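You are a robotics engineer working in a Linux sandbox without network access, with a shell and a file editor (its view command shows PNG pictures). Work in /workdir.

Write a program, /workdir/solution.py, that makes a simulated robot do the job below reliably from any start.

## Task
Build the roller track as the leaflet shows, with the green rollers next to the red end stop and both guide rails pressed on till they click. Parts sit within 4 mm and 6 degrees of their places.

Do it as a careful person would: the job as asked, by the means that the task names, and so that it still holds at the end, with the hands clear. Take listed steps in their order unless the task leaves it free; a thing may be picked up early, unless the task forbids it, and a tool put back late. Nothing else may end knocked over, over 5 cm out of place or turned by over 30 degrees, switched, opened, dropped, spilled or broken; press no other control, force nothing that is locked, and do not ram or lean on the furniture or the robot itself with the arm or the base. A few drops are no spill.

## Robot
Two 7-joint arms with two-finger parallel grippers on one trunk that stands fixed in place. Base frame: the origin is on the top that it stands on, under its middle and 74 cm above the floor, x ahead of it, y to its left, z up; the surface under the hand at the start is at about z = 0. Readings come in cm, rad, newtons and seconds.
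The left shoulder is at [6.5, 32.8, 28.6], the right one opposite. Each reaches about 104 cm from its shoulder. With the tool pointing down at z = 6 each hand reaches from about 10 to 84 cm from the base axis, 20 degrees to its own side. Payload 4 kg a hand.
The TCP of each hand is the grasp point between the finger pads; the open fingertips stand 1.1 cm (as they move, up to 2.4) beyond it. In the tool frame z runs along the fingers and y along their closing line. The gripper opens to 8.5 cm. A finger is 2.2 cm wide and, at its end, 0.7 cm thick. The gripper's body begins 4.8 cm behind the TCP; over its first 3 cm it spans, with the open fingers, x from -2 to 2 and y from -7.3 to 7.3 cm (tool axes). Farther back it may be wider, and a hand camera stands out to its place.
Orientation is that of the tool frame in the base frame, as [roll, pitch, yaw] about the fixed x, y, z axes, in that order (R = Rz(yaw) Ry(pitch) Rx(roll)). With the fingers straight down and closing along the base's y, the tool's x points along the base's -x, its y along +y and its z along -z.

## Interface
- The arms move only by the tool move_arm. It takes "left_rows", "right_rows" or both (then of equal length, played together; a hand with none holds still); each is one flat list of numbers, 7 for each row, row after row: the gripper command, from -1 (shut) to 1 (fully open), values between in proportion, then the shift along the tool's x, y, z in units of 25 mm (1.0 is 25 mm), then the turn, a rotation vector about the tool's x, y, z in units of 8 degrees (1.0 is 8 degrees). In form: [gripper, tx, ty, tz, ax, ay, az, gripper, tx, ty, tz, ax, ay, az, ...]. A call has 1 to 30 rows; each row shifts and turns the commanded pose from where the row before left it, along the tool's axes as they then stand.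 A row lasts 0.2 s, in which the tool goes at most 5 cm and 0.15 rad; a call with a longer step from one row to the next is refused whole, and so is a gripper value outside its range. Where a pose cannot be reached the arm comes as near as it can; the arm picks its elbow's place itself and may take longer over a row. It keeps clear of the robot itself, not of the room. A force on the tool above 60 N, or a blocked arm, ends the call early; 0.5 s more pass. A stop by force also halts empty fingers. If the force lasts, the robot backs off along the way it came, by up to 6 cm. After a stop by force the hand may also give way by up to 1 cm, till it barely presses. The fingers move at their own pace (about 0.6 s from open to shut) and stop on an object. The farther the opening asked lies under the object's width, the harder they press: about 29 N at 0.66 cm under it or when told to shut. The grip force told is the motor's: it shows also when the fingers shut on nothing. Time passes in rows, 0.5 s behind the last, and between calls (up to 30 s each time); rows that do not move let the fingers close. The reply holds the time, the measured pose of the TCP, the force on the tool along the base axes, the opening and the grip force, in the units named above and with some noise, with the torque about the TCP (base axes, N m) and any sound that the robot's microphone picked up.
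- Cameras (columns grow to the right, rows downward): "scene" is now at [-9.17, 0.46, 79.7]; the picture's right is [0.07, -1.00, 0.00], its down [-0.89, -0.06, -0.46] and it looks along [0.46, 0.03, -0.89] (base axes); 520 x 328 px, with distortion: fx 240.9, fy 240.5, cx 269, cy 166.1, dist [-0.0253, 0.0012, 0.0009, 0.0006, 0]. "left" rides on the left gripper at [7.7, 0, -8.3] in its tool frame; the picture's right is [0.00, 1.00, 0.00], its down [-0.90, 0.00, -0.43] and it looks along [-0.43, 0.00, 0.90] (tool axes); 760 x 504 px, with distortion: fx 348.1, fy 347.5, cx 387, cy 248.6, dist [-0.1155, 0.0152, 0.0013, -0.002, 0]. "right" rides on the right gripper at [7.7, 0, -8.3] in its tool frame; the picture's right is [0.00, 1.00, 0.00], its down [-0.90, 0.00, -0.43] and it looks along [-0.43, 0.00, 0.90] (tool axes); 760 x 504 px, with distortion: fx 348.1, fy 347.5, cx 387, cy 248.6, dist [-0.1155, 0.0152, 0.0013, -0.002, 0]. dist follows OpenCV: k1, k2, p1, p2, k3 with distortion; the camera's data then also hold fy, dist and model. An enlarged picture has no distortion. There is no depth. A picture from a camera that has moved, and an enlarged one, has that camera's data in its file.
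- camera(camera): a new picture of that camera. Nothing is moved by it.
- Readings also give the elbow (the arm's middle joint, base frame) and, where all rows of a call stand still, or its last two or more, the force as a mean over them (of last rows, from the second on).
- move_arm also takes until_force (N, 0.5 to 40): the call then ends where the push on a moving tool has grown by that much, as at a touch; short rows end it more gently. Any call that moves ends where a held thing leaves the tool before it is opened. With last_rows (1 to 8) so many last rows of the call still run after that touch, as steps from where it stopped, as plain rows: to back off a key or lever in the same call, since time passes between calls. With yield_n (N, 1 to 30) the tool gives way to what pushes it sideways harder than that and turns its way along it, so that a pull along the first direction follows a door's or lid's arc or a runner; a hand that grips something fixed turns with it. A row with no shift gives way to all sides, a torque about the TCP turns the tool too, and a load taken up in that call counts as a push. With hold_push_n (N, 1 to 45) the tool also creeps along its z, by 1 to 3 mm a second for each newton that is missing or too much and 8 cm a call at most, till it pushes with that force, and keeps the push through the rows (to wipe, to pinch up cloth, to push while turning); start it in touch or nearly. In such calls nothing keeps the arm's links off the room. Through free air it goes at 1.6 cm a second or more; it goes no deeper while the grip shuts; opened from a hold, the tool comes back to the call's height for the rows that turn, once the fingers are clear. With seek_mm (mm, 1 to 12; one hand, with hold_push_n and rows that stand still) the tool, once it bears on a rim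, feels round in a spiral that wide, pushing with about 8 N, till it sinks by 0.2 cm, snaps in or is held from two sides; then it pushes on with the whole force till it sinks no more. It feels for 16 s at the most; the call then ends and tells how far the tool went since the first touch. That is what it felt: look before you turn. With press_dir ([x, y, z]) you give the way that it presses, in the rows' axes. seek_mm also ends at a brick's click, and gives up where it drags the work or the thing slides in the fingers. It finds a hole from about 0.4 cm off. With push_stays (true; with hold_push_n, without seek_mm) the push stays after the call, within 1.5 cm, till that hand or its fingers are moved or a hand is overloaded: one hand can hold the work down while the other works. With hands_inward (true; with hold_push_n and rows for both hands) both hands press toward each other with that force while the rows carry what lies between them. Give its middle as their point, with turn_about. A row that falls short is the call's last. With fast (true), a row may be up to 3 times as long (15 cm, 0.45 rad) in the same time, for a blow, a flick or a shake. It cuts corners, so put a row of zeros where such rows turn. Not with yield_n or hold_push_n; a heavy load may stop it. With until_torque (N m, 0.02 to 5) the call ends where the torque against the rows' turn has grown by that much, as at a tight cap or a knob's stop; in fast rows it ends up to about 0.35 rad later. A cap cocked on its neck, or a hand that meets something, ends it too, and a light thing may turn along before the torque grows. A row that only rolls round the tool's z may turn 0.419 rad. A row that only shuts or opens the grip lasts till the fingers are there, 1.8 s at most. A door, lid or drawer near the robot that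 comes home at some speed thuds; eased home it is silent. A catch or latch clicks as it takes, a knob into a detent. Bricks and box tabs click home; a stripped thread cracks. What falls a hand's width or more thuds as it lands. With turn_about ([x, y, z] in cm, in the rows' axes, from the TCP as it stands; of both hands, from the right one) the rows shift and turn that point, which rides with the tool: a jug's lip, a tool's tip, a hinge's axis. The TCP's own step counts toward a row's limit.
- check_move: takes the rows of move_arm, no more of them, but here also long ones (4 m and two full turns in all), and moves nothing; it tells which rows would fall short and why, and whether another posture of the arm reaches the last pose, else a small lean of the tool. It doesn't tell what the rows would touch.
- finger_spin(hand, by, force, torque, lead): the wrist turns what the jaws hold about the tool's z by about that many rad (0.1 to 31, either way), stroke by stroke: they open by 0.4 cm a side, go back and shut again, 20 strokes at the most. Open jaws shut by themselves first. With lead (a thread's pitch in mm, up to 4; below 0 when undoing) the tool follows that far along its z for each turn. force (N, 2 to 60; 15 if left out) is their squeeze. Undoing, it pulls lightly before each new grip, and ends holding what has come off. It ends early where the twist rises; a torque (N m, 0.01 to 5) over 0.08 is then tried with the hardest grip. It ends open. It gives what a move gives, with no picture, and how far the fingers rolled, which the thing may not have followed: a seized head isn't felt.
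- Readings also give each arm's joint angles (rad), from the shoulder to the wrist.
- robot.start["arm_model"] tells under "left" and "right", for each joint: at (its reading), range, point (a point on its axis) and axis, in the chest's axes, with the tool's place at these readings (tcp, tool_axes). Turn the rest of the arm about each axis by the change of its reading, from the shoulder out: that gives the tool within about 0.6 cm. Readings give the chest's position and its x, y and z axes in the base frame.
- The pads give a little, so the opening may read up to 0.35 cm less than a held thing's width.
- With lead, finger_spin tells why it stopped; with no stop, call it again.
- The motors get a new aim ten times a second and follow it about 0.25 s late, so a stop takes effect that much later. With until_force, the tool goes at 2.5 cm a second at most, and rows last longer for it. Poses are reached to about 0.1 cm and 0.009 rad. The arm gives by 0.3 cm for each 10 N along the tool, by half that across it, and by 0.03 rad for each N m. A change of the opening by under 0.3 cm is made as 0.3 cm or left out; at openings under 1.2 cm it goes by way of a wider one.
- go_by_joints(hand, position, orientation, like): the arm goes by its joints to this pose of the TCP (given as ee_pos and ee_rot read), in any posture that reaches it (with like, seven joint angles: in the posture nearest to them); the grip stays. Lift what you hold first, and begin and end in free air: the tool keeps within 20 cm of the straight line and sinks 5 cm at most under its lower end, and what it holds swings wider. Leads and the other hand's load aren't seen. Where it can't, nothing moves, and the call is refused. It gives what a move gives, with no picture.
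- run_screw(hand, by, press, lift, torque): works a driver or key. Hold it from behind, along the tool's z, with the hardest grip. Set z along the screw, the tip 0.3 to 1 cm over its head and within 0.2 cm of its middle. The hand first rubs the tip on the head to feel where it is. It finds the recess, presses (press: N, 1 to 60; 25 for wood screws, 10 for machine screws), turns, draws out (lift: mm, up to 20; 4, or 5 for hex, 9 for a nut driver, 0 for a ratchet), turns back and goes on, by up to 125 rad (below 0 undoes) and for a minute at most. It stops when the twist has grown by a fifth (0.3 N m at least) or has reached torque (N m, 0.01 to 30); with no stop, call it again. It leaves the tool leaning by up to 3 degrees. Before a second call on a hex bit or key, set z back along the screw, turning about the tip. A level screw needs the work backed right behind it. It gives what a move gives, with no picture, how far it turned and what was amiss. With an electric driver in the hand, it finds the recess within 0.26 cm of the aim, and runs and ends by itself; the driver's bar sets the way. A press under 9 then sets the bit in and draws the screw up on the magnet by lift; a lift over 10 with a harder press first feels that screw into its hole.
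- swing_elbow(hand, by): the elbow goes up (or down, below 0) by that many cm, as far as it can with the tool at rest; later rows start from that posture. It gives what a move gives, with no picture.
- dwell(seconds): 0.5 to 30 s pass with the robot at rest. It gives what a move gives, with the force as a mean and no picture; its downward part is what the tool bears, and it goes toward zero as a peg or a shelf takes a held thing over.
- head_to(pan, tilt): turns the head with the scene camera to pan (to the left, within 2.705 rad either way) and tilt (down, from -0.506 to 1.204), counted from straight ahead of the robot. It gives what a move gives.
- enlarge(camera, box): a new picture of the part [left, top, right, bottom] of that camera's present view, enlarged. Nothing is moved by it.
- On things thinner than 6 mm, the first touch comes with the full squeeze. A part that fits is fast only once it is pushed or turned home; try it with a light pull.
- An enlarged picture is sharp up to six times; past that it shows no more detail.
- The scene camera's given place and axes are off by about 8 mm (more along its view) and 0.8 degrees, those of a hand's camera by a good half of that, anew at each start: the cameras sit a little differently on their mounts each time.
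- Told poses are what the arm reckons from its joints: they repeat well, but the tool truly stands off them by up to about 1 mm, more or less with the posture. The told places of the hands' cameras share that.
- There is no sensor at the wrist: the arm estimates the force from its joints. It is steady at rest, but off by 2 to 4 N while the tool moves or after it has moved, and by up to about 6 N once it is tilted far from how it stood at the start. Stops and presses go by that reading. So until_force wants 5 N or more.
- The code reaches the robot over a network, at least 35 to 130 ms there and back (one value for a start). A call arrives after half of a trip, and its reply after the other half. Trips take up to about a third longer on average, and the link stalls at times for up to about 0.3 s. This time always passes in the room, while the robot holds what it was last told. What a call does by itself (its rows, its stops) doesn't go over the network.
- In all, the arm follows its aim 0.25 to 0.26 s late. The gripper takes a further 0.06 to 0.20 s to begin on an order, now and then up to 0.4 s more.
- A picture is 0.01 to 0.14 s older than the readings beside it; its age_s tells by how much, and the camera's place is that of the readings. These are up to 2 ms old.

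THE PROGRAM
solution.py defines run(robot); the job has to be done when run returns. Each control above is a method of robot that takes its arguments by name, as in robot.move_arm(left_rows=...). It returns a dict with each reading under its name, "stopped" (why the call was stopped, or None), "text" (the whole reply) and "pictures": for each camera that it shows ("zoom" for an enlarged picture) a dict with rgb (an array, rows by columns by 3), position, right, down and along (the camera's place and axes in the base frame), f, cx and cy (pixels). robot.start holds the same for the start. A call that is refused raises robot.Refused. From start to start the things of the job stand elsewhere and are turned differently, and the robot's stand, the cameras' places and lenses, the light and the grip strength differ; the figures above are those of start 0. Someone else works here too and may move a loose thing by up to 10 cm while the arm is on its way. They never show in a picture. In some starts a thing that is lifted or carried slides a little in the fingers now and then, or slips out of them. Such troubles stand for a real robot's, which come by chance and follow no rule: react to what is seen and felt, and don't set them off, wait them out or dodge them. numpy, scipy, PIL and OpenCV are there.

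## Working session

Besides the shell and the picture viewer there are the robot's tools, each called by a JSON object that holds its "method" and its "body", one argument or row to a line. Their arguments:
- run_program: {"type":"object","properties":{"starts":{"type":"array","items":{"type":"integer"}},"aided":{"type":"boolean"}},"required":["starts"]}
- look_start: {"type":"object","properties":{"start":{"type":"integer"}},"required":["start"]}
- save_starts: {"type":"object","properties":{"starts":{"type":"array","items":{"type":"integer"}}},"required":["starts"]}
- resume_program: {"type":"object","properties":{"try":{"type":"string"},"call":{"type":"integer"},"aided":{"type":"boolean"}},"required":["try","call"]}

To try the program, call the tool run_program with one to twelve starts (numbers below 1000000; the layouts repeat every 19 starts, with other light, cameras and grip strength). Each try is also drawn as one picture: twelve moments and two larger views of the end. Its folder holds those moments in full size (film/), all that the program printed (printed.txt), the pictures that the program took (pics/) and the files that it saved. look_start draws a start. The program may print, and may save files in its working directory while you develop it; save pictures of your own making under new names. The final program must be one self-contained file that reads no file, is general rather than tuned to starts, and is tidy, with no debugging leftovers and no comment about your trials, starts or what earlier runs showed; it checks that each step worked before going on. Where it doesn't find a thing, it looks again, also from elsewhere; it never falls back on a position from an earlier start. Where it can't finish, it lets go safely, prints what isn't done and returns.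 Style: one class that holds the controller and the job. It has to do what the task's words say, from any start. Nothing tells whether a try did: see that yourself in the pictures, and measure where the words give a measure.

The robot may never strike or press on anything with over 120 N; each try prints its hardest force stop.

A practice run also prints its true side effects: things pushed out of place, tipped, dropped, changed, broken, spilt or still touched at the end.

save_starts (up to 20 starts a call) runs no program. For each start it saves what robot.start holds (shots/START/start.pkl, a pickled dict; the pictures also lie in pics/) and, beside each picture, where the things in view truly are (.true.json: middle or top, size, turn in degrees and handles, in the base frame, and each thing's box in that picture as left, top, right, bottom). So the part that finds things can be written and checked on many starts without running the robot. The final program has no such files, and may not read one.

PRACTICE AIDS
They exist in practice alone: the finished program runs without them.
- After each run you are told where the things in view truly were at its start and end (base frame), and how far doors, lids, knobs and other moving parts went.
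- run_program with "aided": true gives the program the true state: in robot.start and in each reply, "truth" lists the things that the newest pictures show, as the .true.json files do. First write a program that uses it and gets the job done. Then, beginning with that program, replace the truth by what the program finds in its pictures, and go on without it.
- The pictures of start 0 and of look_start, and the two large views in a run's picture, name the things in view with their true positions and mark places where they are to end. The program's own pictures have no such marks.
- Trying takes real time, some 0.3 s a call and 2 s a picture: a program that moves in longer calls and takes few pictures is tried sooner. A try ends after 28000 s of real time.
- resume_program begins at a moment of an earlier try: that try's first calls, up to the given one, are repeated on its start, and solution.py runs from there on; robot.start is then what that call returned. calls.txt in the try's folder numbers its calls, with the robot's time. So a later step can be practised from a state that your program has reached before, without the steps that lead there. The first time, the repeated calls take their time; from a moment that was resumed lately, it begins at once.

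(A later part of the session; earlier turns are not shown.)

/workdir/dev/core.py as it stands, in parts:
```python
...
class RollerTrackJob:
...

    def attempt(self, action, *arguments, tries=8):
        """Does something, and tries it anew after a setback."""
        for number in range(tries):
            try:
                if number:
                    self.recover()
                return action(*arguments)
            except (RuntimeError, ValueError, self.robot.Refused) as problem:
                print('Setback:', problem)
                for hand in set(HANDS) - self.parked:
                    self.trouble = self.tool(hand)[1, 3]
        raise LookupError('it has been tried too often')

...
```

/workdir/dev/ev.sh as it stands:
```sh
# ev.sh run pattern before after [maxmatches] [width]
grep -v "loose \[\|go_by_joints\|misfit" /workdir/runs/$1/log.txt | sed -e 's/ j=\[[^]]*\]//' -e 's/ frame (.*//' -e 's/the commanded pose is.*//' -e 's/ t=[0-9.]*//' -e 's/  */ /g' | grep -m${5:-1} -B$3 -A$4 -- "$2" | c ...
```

```bash
cd /workdir; sh dev/ev.sh 043_start107 "STEP 6" 0 400 1 150 | grep -v "PIC\|TOUCH$" | grep -v "steel\|green\|rail" | head -190
```

```text
STEP 6 stop t 575.1
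 take right stop (26.53 34.95 3.71 | -0.1 0.0 -90.0) grip (0.00 0.00 2.70 | 0.0 22.0 0.0) open 3.2 cost -2.8 
 [287] move_arm right (26.53 34.97 13.90 | 0.1 21.8 -90.1) F[1.5, 0.0, -0.9] o=3.44 g=0.0
 [291] move_arm right (26.55 34.92 6.39 | -0.0 21.8 -90.1) F[2.7, 0.3, -1.5] o=3.16 g=0.1
 TRUTH end stop (26.5, 35.1, 10.5) 0 1 (8.0, 13.0)
 inhand (0.10 0.02 2.70 | -0.0 21.7 0.0) at (26.44 35.03 10.54 | 0.1 0.1 -90.2) sh [1.0, 1.0, 1.0]
 DROP stop (26.08 34.72 13.13 | 11.3 26.2 -85.7) foot [26.5 35. 2.5]
Setback: forced stop
STEP 6 stop t 591.8
 SURVEY (np.float64(34.72),) {'fallen': 'stop'}
 TRUTH end stop (29.8, 35.3, 2.5) 0 79 (1.2, 3.9)
 stop (29.83 35.31 2.64 | 79.9 0.0 89.7) share 0.75 col 1.00 ok
 take left stop (29.83 35.31 2.64 | -79.9 -0.0 -90.3) grip (-3.70 -1.50 0.00 | 90.0 0.0 -30.0) open 6.4 cost 41.7 SIDE ASIDE
 [314] move_arm left (28.22 38.99 11.47 | 11.9 -29.3 -96.3) F[0.0, 2.2, -0.6] o=8.48 g=0.1
 [318] move_arm left (29.60 39.06 4.03 | 11.6 -29.4 -96.1) F[-0.8, 1.6, -0.9] o=6.4 g=0.1
 TRUTH end stop (29.8, 35.3, 9.3) 1.0 79 (7.9, 10.6)
 inhand (-3.75 -1.48 -0.02 | 90.0 -0.4 -29.5) at (29.79 35.28 9.34 | -79.7 -0.1 -90.7) sh [0.98, 0.73, 0.73]
 take right stop (24.52 0.97 2.22 | 90.2 0.7 -179.8) grip (-3.70 1.50 0.00 | -90.0 0.0 0.0) open 6.4 cost 27.3 SIDE 
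 [336] move_arm right (28.08 0.99 11.28 | 0.1 0.5 -179.9) F[-0.2, 0.3, 0.6] o=4.52 g=0.0
 TRUTH end stop (24.5, 1.0, 2.1) -85.0 90 (1.2, 3.0)
 [340] move_arm right (28.19 1.00 3.70 | 0.1 0.5 -179.3) F[0.2, -0.4, -0.9] o=6.4 g=0.1
 TRUTH end stop (24.4, 0.9, 8.8) -68.0 90 (7.9, 9.7)
 inhand (-3.75 1.63 -0.01 | -90.0 0.0 -0.7) at (24.39 0.88 8.77 | 90.1 -0.1 -179.4) sh [0.98, 0.98, 0.98]
 TRUTH end stop (35.1, 0.0, 20.0) 90.0 0 (17.5, 22.5)
 inhand (-3.76 1.65 -0.01 | -90.0 -0.0 -0.8) at (35.03 0.07 19.98 | -0.0 0.2 -180.0) sh [0.98, 1.0, 1.0]
 [357] move_arm left (33.26 0.05 22.73 | 0.2 -0.2 0.0) F[1.4, 0.2, -0.8] o=3.77 g=0.0
 inhand (-1.83 -0.02 2.84 | -0.0 0.4 0.1) at (35.11 0.08 19.88 | 0.2 -0.5 -0.1) sh [1.0, 0.95, 0.95]
 take right stop (40.42 0.88 3.68 | -0.4 -0.1 -0.2) grip (0.00 0.00 2.70 | 0.0 22.0 0.0) open 3.2 cost -2.5 
 [380] move_arm right (40.44 0.96 13.87 | -0.6 21.9 -0.4) F[-0.4, 1.7, 0.3] o=6.57 g=0.1
 TRUTH end stop (40.3, 0.9, 3.7) 90.0 0 (1.2, 6.2)
 [386] move_arm right (40.43 0.90 6.39 | -0.6 21.9 -0.4) F[-0.4, 0.3, 0.1] o=3.23 g=0.0
 [389] move_arm right (40.45 0.90 13.22 | -0.5 21.8 -0.4) F[-1.3, 3.1, -0.9] o=0.0 g=28.5 stopped in row 2 (right hand): the held thing left the tool;
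Setback: the right hand was stopped: stopped in row 2 (right hand): the held thing left the tool; 
Setback: the end stop is not in the fingers
STEP 6 stop t 780.8
 SURVEY (np.float64(0.9),) {'fallen': 'stop'}
 TRUTH end stop (38.9, 3.0, 2.1) -108.0 90 (1.2, 3.0)
 stop (38.92 2.95 2.11 | 89.9 0.1 4.6) share 0.77 col 1.00 ok
 take right stop (38.92 2.95 2.11 | -90.1 0.1 4.6) grip (-3.70 -1.50 0.00 | 90.0 0.0 22.0) open 5.6 cost 34.4 SIDE ASIDE
 [397] move_arm right (35.28 2.69 11.09 | -0.4 22.1 4.5) F[-0.9, 1.0, -0.6] o=8.53 g=0.1
 TRUTH end stop (36.0, -4.3, 2.1) -108.0 90 (1.2, 3.0)
 stop (38.18 2.95 2.09 | -90.1 0.2 4.3) share 0.05 col 0.00 NO
Setback: the end stop is not where it was
STEP 6 stop t 830.5
 SURVEY (np.float64(2.62),) {'fallen': 'stop'}
 TRUTH end stop (36.0, -4.3, 2.1) -104.0 90 (1.2, 3.0)
 stop (36.05 -4.30 2.15 | 90.0 -0.0 4.6) share 0.72 col 1.00 ok
 take left stop (36.05 -4.30 2.15 | -90.0 -0.0 4.6) grip (-3.70 -1.50 0.00 | 90.0 0.0 -0.0) open 6.4 cost 27.2 SIDE 
 [417] move_arm left (32.40 -4.64 11.12 | 0.1 0.2 4.7) F[0.3, 1.2, -0.3] o=2.52 g=0.1
 [421] move_arm left (32.36 -4.67 3.61 | 0.1 0.2 4.7) F[0.7, 0.1, 0.4] o=6.4 g=0.1
 [424] move_arm left (32.39 -4.60 10.38 | 0.1 0.2 4.8) F[0.0, 1.6, -1.5] o=1.83 g=3.1 stopped in row 2 (left hand): the held thing left the tool; 
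Setback: the left hand was stopped: stopped in row 2 (left hand): the held thing left the tool; 
Setback: the end stop is not in the fingers
STEP 6 stop t 896.6
 SURVEY (np.float64(-4.6),) {'fallen': 'stop'}
 TRUTH end stop (34.6, -4.2, 2.1) -102.0 90 (1.2, 3.0)
 stop (34.62 -4.24 2.08 | 89.9 0.2 4.0) share 0.76 col 1.00 ok
 take left stop (34.62 -4.24 2.08 | -90.1 0.2 4.0) grip (-3.70 -1.50 0.00 | 90.0 0.0 -0.0) open 6.4 cost 27.3 SIDE 
 [445] move_arm left (30.96 -4.49 11.05 | 0.1 -0.0 4.0) F[0.8, 0.3, 0.7] o=2.6 g=0.0
 [449] move_arm left (30.96 -4.48 3.58 | 0.1 0.0 4.1) F[-0.2, 1.3, -0.4] o=6.4 g=0.0
 TRUTH end stop (34.6, -4.2, 8.8) 172.0 90 (7.9, 9.7)
 inhand (-3.76 -1.50 -0.02 | 90.0 0.1 0.1) at (34.65 -4.21 8.77 | -89.9 -0.1 4.2) sh [0.92, 0.91, 0.91]
 TRUTH end stop (35.1, 0.1, 19.9) -90.0 0 (17.4, 22.4)
 inhand (-3.78 -1.51 -0.00 | 90.1 0.1 0.2) at (35.00 0.03 19.93 | -0.1 0.1 -179.9) sh [0.91, 1.0, 1.0]
 [467] move_arm right (33.37 0.03 22.52 | 0.3 0.0 0.0) F[1.4, -2.1, 0.7] o=3.77 g=0.1
 inhand (-1.71 0.01 2.69 | -0.0 0.5 -0.1) at (35.09 0.04 19.83 | 0.3 -0.4 0.1) sh [1.0, 0.94, 0.94]
 take right stop (32.44 1.05 3.64 | 0.0 -0.1 0.0) grip (0.00 0.00 2.70 | 0.0 22.0 0.0) open 3.2 cost -2.8 
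 [484] move_arm right (32.46 1.05 13.82 | 0.2 22.0 0.2) F[-0.9, 1.4, 1.3] o=2.52 g=0.1
 TRUTH end stop (32.4, 1.0, 3.7) -90.0 0 (1.2, 6.2)
 [488] move_arm right (32.53 1.02 6.41 | 0.2 22.1 0.2) F[1.1, 1.7, 0.5] o=3.21 g=0.0
 TRUTH end stop (32.4, 1.0, 10.5) -90.0 0 (8.0, 13.0)
 inhand (0.11 0.01 2.71 | -0.0 22.1 -0.1) at (32.41 0.98 10.52 | 0.2 0.0 0.2) sh [0.99, 1.0, 1.0]
 DROP stop (26.78 34.92 13.12 | -5.9 20.5 -92.3) foot [26.5 35. 2.4]
Setback: forced stop
STEP 6 stop t 1041.6
 SURVEY (np.float64(34.92),) {'fallen': 'stop'}
 TRUTH end stop (22.7, 35.2, 2.1) -83.0 90 (1.2, 3.0)
 stop (22.68 35.12 2.16 | 90.1 0.4 89.6) share 0.84 col 1.00 ok
 take left stop (22.68 35.12 2.16 | 89.9 -0.4 -90.4) grip (-3.70 1.50 0.00 | -90.0 0.0 30.0) open 6.4 cost 34.8 SIDE ASIDE
 [514] move_arm left (22.66 38.88 11.15 | -0.4 -30.2 -90.3) F[-0.4, 2.1, -1.1] o=8.53 g=0.1
 [520] move_arm left (22.66 38.82 3.63 | -0.4 -30.2 -90.3) F[1.2, 1.9, -1.0] o=6.44 g=0.1
 TRUTH end stop (22.6, 35.2, 8.9) 148.0 90 (8.0, 9.8)
 inhand (-3.75 1.55 0.02 | -90.2 0.1 29.8) at (22.62 35.11 8.91 | 89.9 -0.3 -90.6) sh [0.98, 1.0, 1.0]
 take right stop (24.34 0.97 2.13 | 89.9 -0.2 0.0) grip (-3.70 1.50 0.00 | -90.0 0.0 0.0) open 6.4 cost 27.2 SIDE 
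 [539] move_arm right (20.68 0.93 11.12 | 0.0 -0.1 0.0) F[-1.2, -0.4, -0.1] o=4.52 g=0.0
 TRUTH end stop (24.2, 1.0, 2.1) -84.0 90 (1.2, 3.0)
 [544] move_arm right (20.54 0.94 3.61 | 0.0 -0.1 0.0) F[1.5, -0.2, 0.1] o=6.4 g=0.0
 TRUTH end stop (24.2, 0.9, 8.9) -124.0 90 (8.0, 9.8)
 inhand (-3.75 1.53 -0.00 | -89.9 -0.1 0.1) at (24.24 0.93 8.90 | 89.9 0.1 0.1) sh [0.98, 1.0, 1.0]
Setback: the right hand was stopped: stopped (right hand): the held thing left the tool; 
Setback: the end stop is not in the fingers
STEP 6 stop t 1156.3
 SURVEY (np.float64(0.89),) {'fallen': 'stop'}
 TRUTH end stop (29.4, 1.6, 2.1) -93.0 90 (1.2, 3.0)
 stop (29.39 1.55 2.15 | 90.0 -0.1 132.9) share 0.88 col 1.00 ok
 take left stop (29.39 1.55 2.15 | -90.0 -0.1 132.9) grip (-3.70 -1.50 0.00 | 90.0 0.0 -0.0) open 6.4 cost 27.2 SIDE 
 [563] move_arm left (31.91 -1.17 11.10 | 0.1 -0.3 133.1) F[-0.3, 0.9, -0.2] o=5.64 g=0.1
 [567] move_arm left (31.89 -1.12 3.63 | 0.1 -0.3 133.1) F[0.4, 1.2, -0.3] o=6.36 g=0.1
 TRUTH end stop (29.3, 1.6, 8.8) -57.0 90 (7.9, 9.7)
 inhand (-3.73 -1.47 -0.02 | 90.0 0.0 -0.7) at (29.30 1.57 8.83 | -89.9 0.5 133.1) sh [0.99, 0.91, 0.91]
 TRUTH end stop (35.0, 0.0, 20.0) -90.0 0 (17.4, 22.5)
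 inhand (-3.78 -1.59 -0.01 | 90.0 -0.1 -0.2) at (34.94 -0.04 20.01 | 0.2 0.3 179.6) sh [0.91, 0.98, 0.98]
 [584] move_arm right (33.37 0.01 22.65 | -0.2 -0.1 -0.5) F[0.3, 1.8, -0.1] o=3.79 g=0.1
 inhand (-1.64 0.01 2.71 | -0.1 0.6 0.0) at (35.01 -0.06 19.91 | -0.2 -0.6 -0.5) sh [0.98, 0.94, 0.94]
 take right stop (32.44 0.97 3.66 | -0.0 0.1 -0.1) grip (0.00 0.00 2.70 | 0.0 22.0 0.0) open 3.2 cost -2.8 
 [601] move_arm right (32.48 0.99 13.85 | 0.2 22.2 -0.0) F[-0.4, 1.3, 1.7] o=2.52 g=0.0
 TRUTH end stop (32.4, 1.0, 3.7) -90.0 0 (1.2, 6.2)
 [605] move_arm right (32.52 0.92 6.35 | 0.1 22.2 -0.0) F[-0.4, 2.0, -1.6] o=3.21 g=0.0
 TRUTH end stop (32.3, 1.0, 10.5) -90.0 1 (8.0, 13.0)
 inhand (0.12 0.04 2.68 | -0.1 22.9 -0.2) at (32.35 0.88 10.48 | 0.1 -0.7 0.1) sh [1.0, 1.0, 1.0]
 [616] move_arm right (32.42 -1.42 8.25 | -0.1 0.1 0.0) F[2.7, -0.1, -0.7] o=0.0 g=28.0
 [617] move_arm right (32.48 3.13 8.26 | -0.0 -0.0 0.0) F[-0.7, -1.0, -0.2] o=0.0 g=27.7
 DROP stop wall
Setback: forced stop
STEP 6 stop t 1300.8
 SURVEY (np.float64(3.09),) {'fallen': 'stop'}
 TRUTH end stop (32.4, 4.4, 2.1) 82.0 90 (1.2, 3.0)
 stop (32.43 4.43 2.13 | 89.9 -0.4 0.2) share 0.85 col 1.00 ok
 take right stop (32.43 4.43 2.13 | 90.1 0.4 -179.8) grip (-3.70 1.50 0.00 | -90.0 0.0 0.0) open 5.6 cost 61.9 SIDE 
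 [625] move_arm right (36.09 4.47 11.09 | 0.3 0.2 180.0) F[0.4, -0.4, 0.5] o=8.53 g=0.0
 TRUTH end stop (32.4, 4.4, 2.1) 78.0 90 (1.2, 3.0)
 NUDGE
 [634] move_arm right (25.09 4.40 11.12 | 0.1 0.0 -0.1) F[-1.6, -1.9, -0.3] o=5.64 g=0.1
 [636] move_arm right (25.16 4.38 4.08 | 0.1 0.0 -0.1) F[-0.9, 1.1, -0.3] o=0.0 g=28.4
 [637] move_arm right (27.92 2.07 4.08 | 0.2 0.0 0.0) F[0.9, 0.0, 1.7] o=0.0 g=28.6
Setback: the fingers do not get round the end stop
Giving up: it has been tried too often
calls 643 pics 132 t 1377.1 cpu 520 maxelb 54.61
```

```bash
cd /workdir/dev; sed -i 's/def attempt(self, action, \*arguments, tries=8):/def attempt(self, action, *arguments, tries=12):/' core.py; grep -n "tries=" core.py; awk 'length>120' core.py | wc -l; python3 -m pyflakes core.py 2>&1 | head; cp core.py core_v10.py; cd ..; cp dev/core.py solution.py; python3 -m py_compile solution.py && echo ok
```

```text
1302:    def attempt(self, action, *arguments, tries=12):
1344:        self.attempt(self.raise_elbows, tries=2)
1345:        rough = self.attempt(self.find_frame, tries=2)
1347:            self.attempt(self.calibrate, hand, rough, tries=3)
1353:            self.attempt(self.inspect, tries=2)
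1362:        for action in (self.build, partial(self.attempt, self.withdraw, tries=3)):
0
python3.13: No module named pyflakes
ok
```

{"method": "run_program", "body": {
  "starts": [110,111,112,113,114,115,116,117,118,119],
  "aided": false
}}

```text
start 110: the program ran to its end; ended at 480 s after 286 calls; force stops 0; side effects: none; picture: runs/044_start110/film.png
truly, at the start (base frame, cm): steel roller middle [32.5, 35.0, 2.6], turned 0.0 degrees; steel roller middle [44.5, 35.0, 2.6], turned 0.0 degrees; steel roller middle [32.5, -29.5, 2.6], turned 0.0 degrees; steel roller middle [44.5, -29.5, 2.6], turned 0.0 degrees; green brake roller middle [38.5, 35.0, 2.6], turned 0.0 degrees; green brake roller middle [38.5, -29.5, 2.6], turned 0.0 degrees; end stop middle [26.5, 35.0, 3.7], turned 0.0 degrees; guide rail middle [33.5, -14.5, 2.3], turned 0.0 degrees; guide rail middle [33.5, -18.9, 2.3], turned 0.0 degrees; bundle of card pads middle [60.6, 57.0, 1.4], turned -87.0 degrees; brown work board middle [32.5, 5.0, 0.9], turned -90.0 degrees; leaflet middle [59.9, 8.0, 13.3], turned -90.0 degrees; track frame middle [32.5, 15.0, 4.1], turned 0.0 degrees
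truly, at the end (base frame, cm): steel roller middle [34.7, 15.1, 4.6], turned 0.0 degrees; steel roller middle [30.3, 15.0, 4.6], turned 0.0 degrees; steel roller middle [25.8, 15.0, 4.6], turned 0.0 degrees; steel roller middle [21.4, 15.0, 4.6], turned 0.0 degrees; green brake roller middle [39.0, 14.9, 4.6], turned 0.0 degrees; green brake roller middle [43.5, 15.0, 4.6], turned 0.0 degrees; end stop middle [46.8, 15.1, 6.7], turned 0.0 degrees; guide rail middle [32.5, 21.9, 6.7], turned 0.0 degrees; guide rail middle [32.5, 8.1, 6.7], turned 0.0 degrees; orange t-shirt middle [59.7, -34.7, 4.0], its own corners (two of the hem, then the upper outer ends) [[55.3, -35.4, 0.6], [59.8, -35.5, 0.5], [65.2, -42.5, 0.5], [58.4, -23.7, 0.5]], the middle of its top edge [64.4, -33.2, 0.6], 19% lying open; white clothes tub middle [59.9, -34.0, 3.8], turned -90.0 degrees; bundle of card pads middle [60.6, 57.0, 1.4], turned -87.0 degrees; track frame middle [32.5, 15.0, 4.1], turned 0.0 degrees; leaflet middle [59.9, 8.0, 13.3], turned -90.0 degrees
The roller track is built.

start 111: the program ran to its end; ended at 464 s after 292 calls; force stops 0; side effects: none; picture: runs/044_start111/film.png
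truly, at the start (base frame, cm): steel roller middle [32.5, 35.0, 2.6], turned 0.0 degrees; steel roller middle [44.5, 35.0, 2.6], turned 0.0 degrees; steel roller middle [32.5, -29.5, 2.6], turned 0.0 degrees; steel roller middle [44.5, -29.5, 2.6], turned 0.0 degrees; green brake roller middle [38.5, 35.0, 2.6], turned 0.0 degrees; green brake roller middle [38.5, -29.5, 2.6], turned 0.0 degrees; end stop middle [26.5, 35.0, 3.7], turned 0.0 degrees; guide rail middle [33.5, -14.5, 2.3], turned 0.0 degrees; guide rail middle [33.5, -18.9, 2.3], turned 0.0 degrees; brown work board middle [32.5, 5.0, 0.9], turned -90.0 degrees; leaflet middle [59.9, 8.0, 13.3], turned -90.0 degrees; track frame middle [32.5, 15.0, 4.1], turned 0.0 degrees; bundle of card pads middle [60.6, 57.0, 1.4], turned -87.0 degrees
truly, at the end (base frame, cm): steel roller middle [34.7, 15.1, 4.6], turned 0.0 degrees; steel roller middle [30.2, 14.9, 4.6], turned 0.0 degrees; steel roller middle [25.8, 14.9, 4.6], turned 0.0 degrees; steel roller middle [21.4, 15.0, 4.6], turned 0.0 degrees; green brake roller middle [39.0, 15.0, 4.6], turned 0.0 degrees; green brake roller middle [43.4, 14.9, 4.6], turned 0.0 degrees; end stop middle [46.7, 14.9, 6.7], turned 0.0 degrees; guide rail middle [32.5, 21.8, 6.7], turned 0.0 degrees; guide rail middle [32.5, 8.0, 6.7], turned 0.0 degrees; orange t-shirt middle [59.7, -34.8, 4.0], its own corners (two of the hem, then the upper outer ends) [[55.3, -35.4, 0.6], [59.8, -35.5, 0.5], [65.2, -42.5, 0.5], [58.4, -23.7, 0.5]], the middle of its top edge [64.4, -33.2, 0.6], 19% lying open; white clothes tub middle [59.9, -34.0, 3.8], turned -90.0 degrees; bundle of card pads middle [60.6, 57.0, 1.4], turned -87.0 degrees; track frame middle [32.5,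 14.9, 4.1], turned 0.0 degrees; leaflet middle [59.9, 8.0, 13.3], turned -90.0 degrees
The roller track is built.

start 112: the program ran to its end; ended at 534 s after 331 calls; force stops 0; side effects: none; picture: runs/044_start112/film.png
truly, at the start (base frame, cm): steel roller middle [32.5, 35.0, 2.6], turned 0.0 degrees; steel roller middle [44.5, 35.0, 2.6], turned 0.0 degrees; steel roller middle [32.5, -29.5, 2.6], turned 0.0 degrees; steel roller middle [44.5, -29.5, 2.6], turned 0.0 degrees; green brake roller middle [38.5, 35.0, 2.6], turned 0.0 degrees; green brake roller middle [38.5, -29.5, 2.6], turned 0.0 degrees; end stop middle [26.5, 35.0, 3.7], turned 0.0 degrees; guide rail middle [33.5, -14.5, 2.3], turned 0.0 degrees; guide rail middle [33.5, -18.9, 2.3], turned 0.0 degrees; brown work board middle [32.5, 5.0, 0.9], turned -90.0 degrees; leaflet middle [59.9, 8.0, 13.3], turned -90.0 degrees; track frame middle [32.5, 15.0, 4.1], turned 0.0 degrees; bundle of card pads middle [60.6, 57.0, 1.4], turned -87.0 degrees
truly, at the end (base frame, cm): steel roller middle [34.7, 15.0, 4.6], turned 0.0 degrees; steel roller middle [30.3, 14.9, 4.6], turned 0.0 degrees; steel roller middle [25.8, 14.9, 4.6], turned 0.0 degrees; steel roller middle [21.5, 14.9, 4.6], turned 0.0 degrees; green brake roller middle [39.1, 14.9, 4.6], turned 0.0 degrees; green brake roller middle [43.5, 15.0, 4.6], turned 0.0 degrees; end stop middle [46.7, 14.9, 6.7], turned 0.0 degrees; guide rail middle [32.5, 21.8, 6.7], turned 0.0 degrees; guide rail middle [32.5, 8.0, 6.7], turned 0.0 degrees; orange t-shirt middle [59.7, -34.8, 4.0], its own corners (two of the hem, then the upper outer ends) [[55.3, -35.4, 0.6], [59.8, -35.5, 0.5], [65.2,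 -42.5, 0.5], [58.4, -23.7, 0.5]], the middle of its top edge [64.4, -33.2, 0.6], 19% lying open; white clothes tub middle [59.9, -34.0, 3.8], turned -90.0 degrees; bundle of card pads middle [60.6, 57.0, 1.4], turned -87.0 degrees; track frame middle [32.5, 14.9, 4.1], turned 0.0 degrees; leaflet middle [59.9, 8.0, 13.3], turned -90.0 degrees
Setback: the left hand was stopped: stopped (left hand): the held thing left the tool; the commanded pose is now the measured one
Setback: the green roller is not in the fingers
Setback: the right hand was stopped: stopped (right hand): the held thing left the tool; the commanded pose is now the measured one
Setback: the guide rail is not in the fingers
The roller track is built.

start 113: the program ran to its end; ended at 554 s after 318 calls; force stops 0; side effects: none; picture: runs/044_start113/film.png
truly, at the start (base frame, cm): steel roller middle [32.5, 35.0, 2.6], turned 0.0 degrees; steel roller middle [44.5, 35.0, 2.6], turned 0.0 degrees; steel roller middle [32.5, -29.5, 2.6], turned 0.0 degrees; steel roller middle [44.5, -29.5, 2.6], turned 0.0 degrees; green brake roller middle [38.5, 35.0, 2.6], turned 0.0 degrees; green brake roller middle [38.5, -29.5, 2.6], turned 0.0 degrees; end stop middle [26.5, 35.0, 3.7], turned 0.0 degrees; guide rail middle [33.5, -14.5, 2.3], turned 0.0 degrees; guide rail middle [33.5, -18.9, 2.3], turned 0.0 degrees; brown work board middle [32.5, 5.0, 0.9], turned -90.0 degrees; leaflet middle [59.9, 8.0, 13.3], turned -90.0 degrees; track frame middle [32.5, 15.0, 4.1], turned 0.0 degrees; bundle of card pads middle [60.6, 57.0, 1.4], turned -87.0 degrees
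truly, at the end (base frame, cm): steel roller middle [34.6, 14.9, 4.6], turned 0.0 degrees; steel roller middle [30.3, 14.9, 4.6], turned 0.0 degrees; steel roller middle [25.8, 15.0, 4.6], turned 0.0 degrees; steel roller middle [21.4, 14.9, 4.6], turned 0.0 degrees; green brake roller middle [39.0, 14.8, 4.6], turned 0.0 degrees; green brake roller middle [43.5, 14.8, 4.6], turned 0.0 degrees; end stop middle [46.7, 14.9, 6.7], turned 0.0 degrees; guide rail middle [32.5, 21.8, 6.7], turned 0.0 degrees; guide rail middle [32.5, 8.0, 6.7], turned 0.0 degrees; orange t-shirt middle [59.7, -34.8, 4.0], its own corners (two of the hem, then the upper outer ends) [[55.3, -35.4, 0.6], [59.8, -35.5, 0.5], [65.2, -42.5, 0.5], [58.4, -23.7, 0.5]], the middle of its top edge [64.4, -33.2, 0.6], 19% lying open; white clothes tub middle [59.9, -34.0, 3.8], turned -90.0 degrees; bundle of card pads middle [60.6, 57.0, 1.4], turned -87.0 degrees; track frame middle [32.5, 14.9, 4.1], turned 0.0 degrees; leaflet middle [59.9, 8.0, 13.3], turned -90.0 degrees
Setback: the left hand was stopped: stopped in row 2 (left hand): the held thing left the tool; the commanded pose is now the measured one
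Setback: the steel roller is not in the fingers
Setback: the green roller is not where it was
The roller track is built.

start 114: the program ran to its end; ended at 465 s after 289 calls; force stops 0; side effects: none; picture: runs/044_start114/film.png
truly, at the start (base frame, cm): steel roller middle [32.5, 35.0, 2.6], turned 0.0 degrees; steel roller middle [44.5, 35.0, 2.6], turned 0.0 degrees; steel roller middle [32.5, -29.5, 2.6], turned 0.0 degrees; steel roller middle [44.5, -29.5, 2.6], turned 0.0 degrees; green brake roller middle [38.5, 35.0, 2.6], turned 0.0 degrees; green brake roller middle [38.5, -29.5, 2.6], turned 0.0 degrees; end stop middle [26.5, 35.0, 3.7], turned 0.0 degrees; guide rail middle [33.5, -14.5, 2.3], turned 0.0 degrees; guide rail middle [33.5, -18.9, 2.3], turned 0.0 degrees; brown work board middle [32.5, 5.0, 0.9], turned -90.0 degrees; leaflet middle [59.9, 8.0, 13.3], turned -90.0 degrees; track frame middle [32.5, 15.0, 4.1], turned 0.0 degrees; bundle of card pads middle [60.6, 57.0, 1.4], turned -87.0 degrees
truly, at the end (base frame, cm): steel roller middle [34.6, 15.0, 4.6], turned 0.0 degrees; steel roller middle [30.2, 15.0, 4.6], turned 0.0 degrees; steel roller middle [25.8, 14.9, 4.6], turned 0.0 degrees; steel roller middle [21.5, 14.9, 4.6], turned 0.0 degrees; green brake roller middle [39.0, 14.9, 4.6], turned 0.0 degrees; green brake roller middle [43.4, 14.8, 4.6], turned 0.0 degrees; end stop middle [46.8, 15.0, 6.7], turned 0.0 degrees; guide rail middle [32.5, 21.8, 6.7], turned 0.0 degrees; guide rail middle [32.4, 8.0, 6.7], turned 0.0 degrees; orange t-shirt middle [60.2, -33.3, 4.0], its own corners (two of the hem, then the upper outer ends) [[55.8, -34.0, 0.6], [60.3, -34.0, 0.5], [65.8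, -40.9, 0.5], [58.6, -22.3, 0.5]], the middle of its top edge [64.8, -31.6, 0.6], 19% lying open; white clothes tub middle [60.3, -32.5, 3.8], turned -89.0 degrees; bundle of card pads middle [60.6, 57.0, 1.4], turned -87.0 degrees; track frame middle [32.5, 14.9, 4.1], turned 0.0 degrees; leaflet middle [59.9, 8.0, 13.3], turned -90.0 degrees
The roller track is built.

start 115: the program ran to its end; ended at 484 s after 286 calls; force stops 0; side effects: none; picture: runs/044_start115/film.png
truly, at the start (base frame, cm): steel roller middle [32.5, 35.0, 2.6], turned 0.0 degrees; steel roller middle [44.5, 35.0, 2.6], turned 0.0 degrees; steel roller middle [32.5, -29.5, 2.6], turned 0.0 degrees; steel roller middle [44.5, -29.5, 2.6], turned 0.0 degrees; green brake roller middle [38.5, 35.0, 2.6], turned 0.0 degrees; green brake roller middle [38.5, -29.5, 2.6], turned 0.0 degrees; end stop middle [26.5, 35.0, 3.7], turned 0.0 degrees; guide rail middle [31.4, -14.1, 2.3], turned -178.0 degrees; guide rail middle [33.5, -18.9, 2.3], turned 0.0 degrees; brown work board middle [32.5, 5.0, 0.9], turned -90.0 degrees; track frame middle [32.5, 15.0, 4.1], turned 0.0 degrees; leaflet middle [59.9, 8.0, 13.3], turned -90.0 degrees; bundle of card pads middle [60.6, 57.0, 1.4], turned -87.0 degrees
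truly, at the end (base frame, cm): steel roller middle [34.7, 14.9, 4.6], turned 0.0 degrees; steel roller middle [30.3, 14.9, 4.6], turned 0.0 degrees; steel roller middle [25.8, 15.0, 4.6], turned 0.0 degrees; steel roller middle [21.4, 15.0, 4.6], turned 0.0 degrees; green brake roller middle [39.0, 14.9, 4.6], turned 0.0 degrees; green brake roller middle [43.5, 14.8, 4.6], turned 0.0 degrees; end stop middle [46.8, 14.9, 6.7], turned 0.0 degrees; guide rail middle [32.5, 21.8, 6.7], turned -180.0 degrees; guide rail middle [32.5, 8.0, 6.7], turned 0.0 degrees; orange t-shirt middle [59.7, -34.7, 4.0], its own corners (two of the hem, then the upper outer ends) [[55.3, -35.4, 0.6], [59.8, -35.5, 0.5], [65.2, -42.5, 0.5], [58.4, -23.7, 0.5]], the middle of its top edge [64.4, -33.2, 0.6], 19% lying open; white clothes tub middle [59.9, -34.0, 3.8], turned -90.0 degrees; bundle of card pads middle [60.6, 57.0, 1.4], turned -87.0 degrees; track frame middle [32.5, 14.9, 4.1], turned 0.0 degrees; leaflet middle [59.9, 8.0, 13.3], turned -90.0 degrees
The roller track is built.

start 116: the program ran to its end; ended at 624 s after 374 calls; force stops 0; side effects: none; picture: runs/044_start116/film.png
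truly, at the start (base frame, cm): steel roller middle [32.5, 30.0, 2.6], turned 0.0 degrees; steel roller middle [44.5, 30.0, 2.6], turned 0.0 degrees; steel roller middle [32.5, -34.5, 2.6], turned 0.0 degrees; steel roller middle [44.5, -34.5, 2.6], turned 0.0 degrees; green brake roller middle [38.5, 30.0, 2.6], turned 0.0 degrees; green brake roller middle [38.5, -34.5, 2.6], turned 0.0 degrees; end stop middle [26.5, 30.0, 3.7], turned 0.0 degrees; guide rail middle [33.5, -19.5, 2.3], turned 0.0 degrees; guide rail middle [33.5, -23.9, 2.3], turned 0.0 degrees; leaflet middle [59.9, 3.0, 13.3], turned -90.0 degrees; brown work board middle [32.5, 0.0, 0.9], turned -90.0 degrees; track frame middle [32.5, 10.0, 4.1], turned 0.0 degrees; orange t-shirt middle [60.0, -40.0, 4.0], its own corners (two of the hem, then the upper outer ends) [[55.6, -40.6, 0.6], [60.1, -40.8, 0.5], [65.5, -47.8, 0.5], [58.7, -29.0, 0.5]], the middle of its top edge [64.7, -38.5, 0.6], 19% lying open; white clothes tub middle [60.2, -39.3, 3.8], turned -90.0 degrees; bundle of card pads middle [60.6, 52.0, 1.4], turned -87.0 degrees
truly, at the end (base frame, cm): steel roller middle [30.2, 10.0, 4.6], turned 0.0 degrees; steel roller middle [25.8, 9.9, 4.6], turned 0.0 degrees; steel roller middle [34.6, 9.9, 4.6], turned 0.0 degrees; steel roller middle [21.4, 9.9, 4.6], turned 0.0 degrees; green brake roller middle [43.5, 10.0, 4.6], turned 0.0 degrees; green brake roller middle [39.1, 10.0, 4.6], turned 0.0 degrees; end stop middle [46.8, 10.1, 6.7], turned 0.0 degrees; guide rail middle [32.4, 16.9, 6.7], turned 0.0 degrees; guide rail middle [32.5, 3.1, 6.7], turned 0.0 degrees; orange t-shirt middle [60.0, -40.0, 4.0], its own corners (two of the hem, then the upper outer ends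) [[55.6, -40.6, 0.6], [60.1, -40.8, 0.5], [65.5, -47.8, 0.5], [58.7, -29.0, 0.5]], the middle of its top edge [64.7, -38.5, 0.6], 19% lying open; white clothes tub middle [60.2, -39.3, 3.8], turned -90.0 degrees; bundle of card pads middle [60.6, 52.0, 1.4], turned -87.0 degrees; track frame middle [32.5, 10.0, 4.1], turned 0.0 degrees
Setback: it is not clear how the steel roller sits in the fingers
Setback: the right hand was stopped: stopped (right hand): the held thing left the tool; the commanded pose is now the measured one
Setback: the steel roller is not in the fingers
Setback: the left hand was stopped: stopped in row 3 (left hand): the held thing left the tool; the commanded pose is now the measured one
Setback: the guide rail is not in the fingers
Setback: the guide rail is not where it was
The roller track is built.

start 117: the program ran to its end; ended at 472 s after 298 calls; force stops 0; side effects: none; picture: runs/044_start117/film.png
truly, at the start (base frame, cm): steel roller middle [32.5, 35.0, 2.6], turned 0.0 degrees; steel roller middle [44.5, 35.0, 2.6], turned 0.0 degrees; steel roller middle [32.5, -29.5, 2.6], turned 0.0 degrees; steel roller middle [44.5, -29.5, 2.6], turned 0.0 degrees; green brake roller middle [38.8, 32.2, 2.6], turned -9.0 degrees; green brake roller middle [38.5, -29.5, 2.6], turned 0.0 degrees; end stop middle [26.5, 35.0, 3.7], turned 0.0 degrees; guide rail middle [33.5, -14.5, 2.3], turned 0.0 degrees; guide rail middle [33.5, -18.9, 2.3], turned 0.0 degrees; brown work board middle [32.5, 5.0, 0.9], turned -90.0 degrees; track frame middle [32.5, 15.0, 4.1], turned 0.0 degrees; leaflet middle [59.9, 8.0, 13.3], turned -90.0 degrees; bundle of card pads middle [60.6, 57.0, 1.4], turned -87.0 degrees
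truly, at the end (base frame, cm): steel roller middle [34.6, 14.9, 4.6], turned 0.0 degrees; steel roller middle [30.3, 14.9, 4.6], turned 0.0 degrees; steel roller middle [25.9, 15.0, 4.6], turned 0.0 degrees; steel roller middle [21.4, 14.9, 4.6], turned 0.0 degrees; green brake roller middle [39.0, 14.8, 4.6], turned 0.0 degrees; green brake roller middle [43.4, 14.9, 4.6], turned 0.0 degrees; end stop middle [46.7, 14.9, 6.7], turned 0.0 degrees; guide rail middle [32.5, 21.8, 6.7], turned 0.0 degrees; guide rail middle [32.5, 8.0, 6.7], turned 0.0 degrees; orange t-shirt middle [59.7, -34.8, 4.0], its own corners (two of the hem, then the upper outer ends) [[55.3, -35.4, 0.6], [59.8, -35.5, 0.5], [65.2, -42.5, 0.5], [58.4, -23.7, 0.5]], the middle of its top edge [64.4, -33.2, 0.6], 19% lying open; white clothes tub middle [59.9, -34.0, 3.8], turned -90.0 degrees; bundle of card pads middle [60.6, 57.0, 1.4], turned -87.0 degrees; track frame middle [32.5, 14.9, 4.1], turned 0.0 degrees; leaflet middle [59.9, 8.0, 13.3], turned -90.0 degrees
The roller track is built.

start 118: the program ran to its end; ended at 467 s after 290 calls; force stops 0; side effects: none; picture: runs/044_start118/film.png
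truly, at the start (base frame, cm): steel roller middle [32.5, 35.0, 2.6], turned 0.0 degrees; steel roller middle [44.5, 35.0, 2.6], turned 0.0 degrees; steel roller middle [32.5, -29.5, 2.6], turned 0.0 degrees; steel roller middle [44.5, -29.5, 2.6], turned 0.0 degrees; green brake roller middle [38.5, 35.0, 2.6], turned 0.0 degrees; green brake roller middle [38.5, -29.5, 2.6], turned 0.0 degrees; end stop middle [26.5, 35.0, 3.7], turned 0.0 degrees; guide rail middle [33.5, -14.5, 2.3], turned 0.0 degrees; guide rail middle [33.5, -18.9, 2.3], turned 0.0 degrees; brown work board middle [32.5, 5.0, 0.9], turned -90.0 degrees; leaflet middle [60.1, 7.4, 13.3], turned -90.0 degrees; track frame middle [32.5, 15.0, 4.1], turned 0.0 degrees; bundle of card pads middle [60.6, 57.0, 1.4], turned -87.0 degrees
truly, at the end (base frame, cm): steel roller middle [34.7, 14.9, 4.6], turned 0.0 degrees; steel roller middle [30.3, 14.9, 4.6], turned 0.0 degrees; steel roller middle [25.8, 14.9, 4.6], turned 0.0 degrees; steel roller middle [21.5, 14.8, 4.6], turned 0.0 degrees; green brake roller middle [39.0, 14.8, 4.6], turned 0.0 degrees; green brake roller middle [43.5, 14.9, 4.6], turned 0.0 degrees; end stop middle [46.8, 14.8, 6.7], turned 0.0 degrees; guide rail middle [32.5, 21.8, 6.7], turned 0.0 degrees; guide rail middle [32.5, 8.0, 6.7], turned 0.0 degrees; orange t-shirt middle [59.7, -34.8, 4.0], its own corners (two of the hem, then the upper outer ends) [[55.3, -35.4, 0.6], [59.8, -35.5, 0.5], [65.2, -42.5, 0.5], [58.4, -23.7, 0.5]], the middle of its top edge [64.4, -33.2, 0.6], 19% lying open; white clothes tub middle [59.9, -34.0, 3.8], turned -90.0 degrees; bundle of card pads middle [60.6, 57.0, 1.4], turned -87.0 degrees; track frame middle [32.5,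 14.9, 4.1], turned 0.0 degrees; leaflet middle [60.1, 7.4, 13.3], turned -90.0 degrees
The roller track is built.

start 119: the program ran to its end; ended at 450 s after 285 calls; force stops 0; side effects: none; picture: runs/044_start119/film.png
truly, at the start (base frame, cm): steel roller middle [32.5, 35.0, 2.6], turned 0.0 degrees; steel roller middle [44.5, 35.0, 2.6], turned 0.0 degrees; steel roller middle [32.5, -29.5, 2.6], turned 0.0 degrees; steel roller middle [44.5, -29.5, 2.6], turned 0.0 degrees; green brake roller middle [38.5, 35.0, 2.6], turned 0.0 degrees; green brake roller middle [38.5, -29.5, 2.6], turned 0.0 degrees; end stop middle [26.5, 35.0, 3.7], turned 0.0 degrees; guide rail middle [33.5, -14.5, 2.3], turned 0.0 degrees; guide rail middle [33.5, -18.9, 2.3], turned 0.0 degrees; brown work board middle [32.5, 5.0, 0.9], turned -90.0 degrees; leaflet middle [59.9, 8.0, 13.3], turned -90.0 degrees; track frame middle [32.5, 15.0, 4.1], turned 0.0 degrees
truly, at the end (base frame, cm): steel roller middle [34.7, 15.0, 4.6], turned 0.0 degrees; steel roller middle [30.2, 14.9, 4.6], turned 0.0 degrees; steel roller middle [25.8, 14.9, 4.6], turned 0.0 degrees; steel roller middle [21.4, 14.9, 4.6], turned 0.0 degrees; green brake roller middle [39.0, 14.9, 4.6], turned 0.0 degrees; green brake roller middle [43.5, 14.8, 4.6], turned 0.0 degrees; end stop middle [46.7, 14.9, 6.7], turned 0.0 degrees; guide rail middle [32.5, 21.8, 6.7], turned 0.0 degrees; guide rail middle [32.5, 8.0, 6.7], turned 0.0 degrees; orange t-shirt middle [60.1, -34.3, 4.0], its own corners (two of the hem, then the upper outer ends) [[55.7, -35.0, 0.6], [60.2, -35.0, 0.5], [65.7, -41.9, 0.5], [58.6, -23.3, 0.5]], the middle of its top edge [64.7,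 -32.6, 0.6], 19% lying open; white clothes tub middle [60.2, -33.5, 3.8], turned -89.0 degrees; bundle of card pads middle [60.6, 57.0, 1.4], turned -87.0 degrees; track frame middle [32.5, 14.9, 4.1], turned 0.0 degrees; leaflet middle [59.9, 8.0, 13.3], turned -90.0 degrees
The roller track is built.
```

View /workdir/runs/044_start116/film.png

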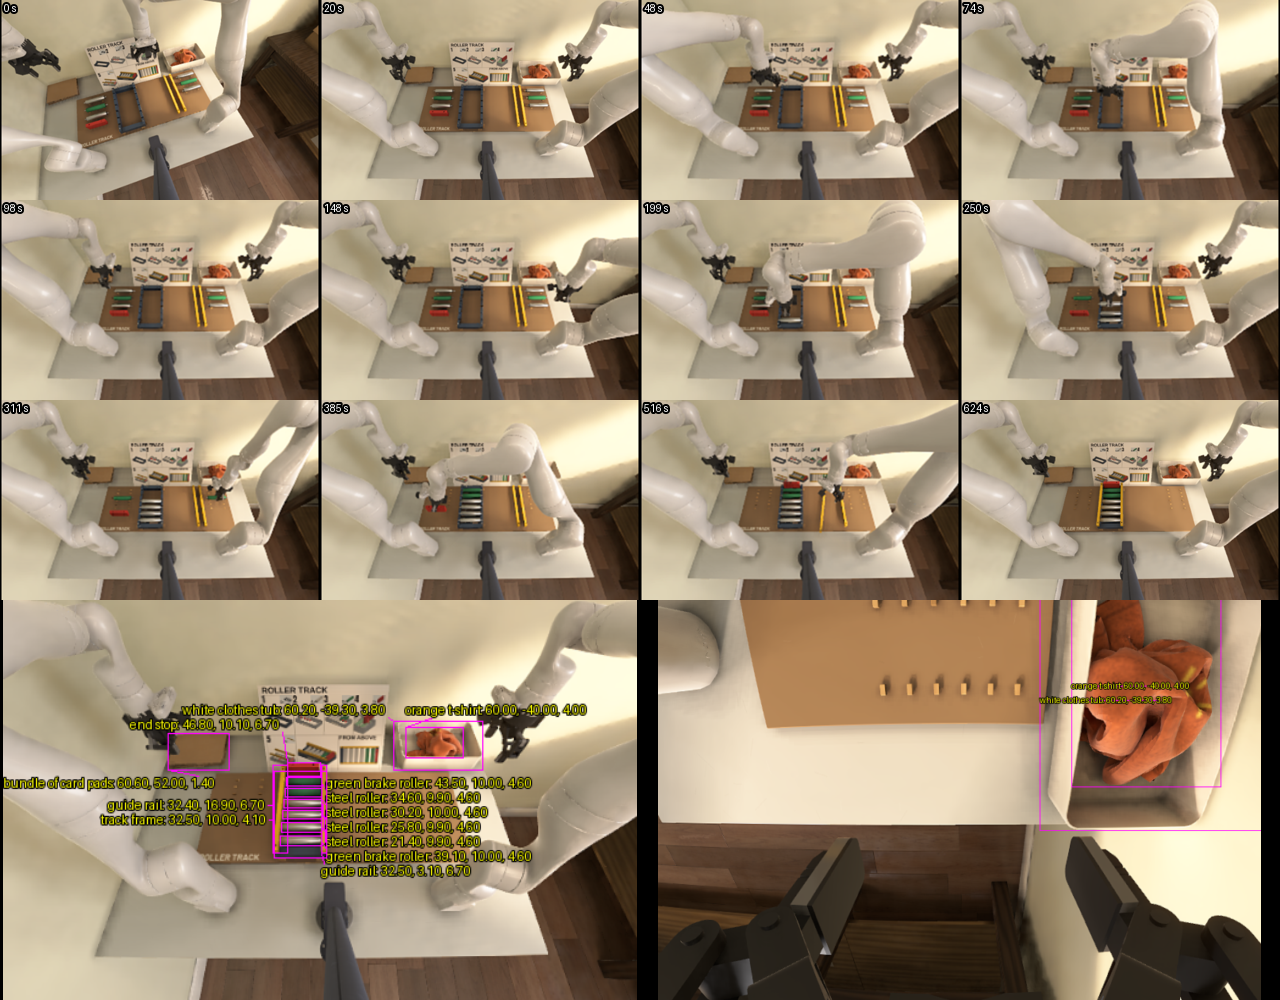

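```bash
cd /workdir; ls runs/044_start116 runs/044_start116/film; for s in 110 111 112 113 114 115 116 117 118 119; do echo "$s: $(grep -ci 'snap\|click' runs/044_start$s/calls.txt) $(ls runs/044_start$s/pics/*.png | wc -l)"; done; tail -12 runs/044_start116/calls.txt | cut -c1-200
```

```text
runs/044_start116:
calls.txt
film
film.png
pics
printed.txt
solution.py

runs/044_start116/film:
00_0s.png
01_20s.png
02_48s.png
03_74s.png
04_98s.png
05_148s.png
06_199s.png
07_250s.png
08_311s.png
09_385s.png
10_516s.png
11_624s.png
110: 0 84
111: 0 84
112: 0 95
113: 0 92
114: 0 84
115: 0 84
116: 0 97
117: 0 87
118: 0 84
119: 0 84
363 604.2 s go_by_joints
364 605.9 s go_by_joints
365 607.8 s go_by_joints
366 609.8 s go_by_joints
367 611.5 s go_by_joints
368 613.1 s go_by_joints
369 614.5 s move_arm
370 614.5 s camera
371 618.5 s go_by_joints
372 620.2 s go_by_joints
373 622.1 s go_by_joints
374 624.0 s go_by_joints
```

```bash
cd /workdir; python3 - <<'EOF'
import glob,cv2,numpy as np
ims=[]
for s in range(110,120):
    f=sorted(glob.glob(f'runs/044_start{s}/pics/*.png'))[-1]
    im=cv2.imread(f)[20:380,130:640]
    im=cv2.resize(im,(408,288)); cv2.putText(im,str(s),(5,22),0,0.8,(255,0,255),2); ims.append(im)
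ims+= [ims[0]*0]*2
cv2.imwrite('dev/o.png',np.vstack([np.hstack(ims[i:i+4]) for i in (0,4,8)]))
EOF
cmp solution.py dev/core.py && echo same; grep -n -i "open(\|pickle\|truth\|debug\|start [0-9]\|trial\|earlier run" solution.py
```

```text
same
711:            def misses(trial):
712:                return np.concatenate([((project(view, carry(local(trial), points)) - targets) * weights).sum(1)
```

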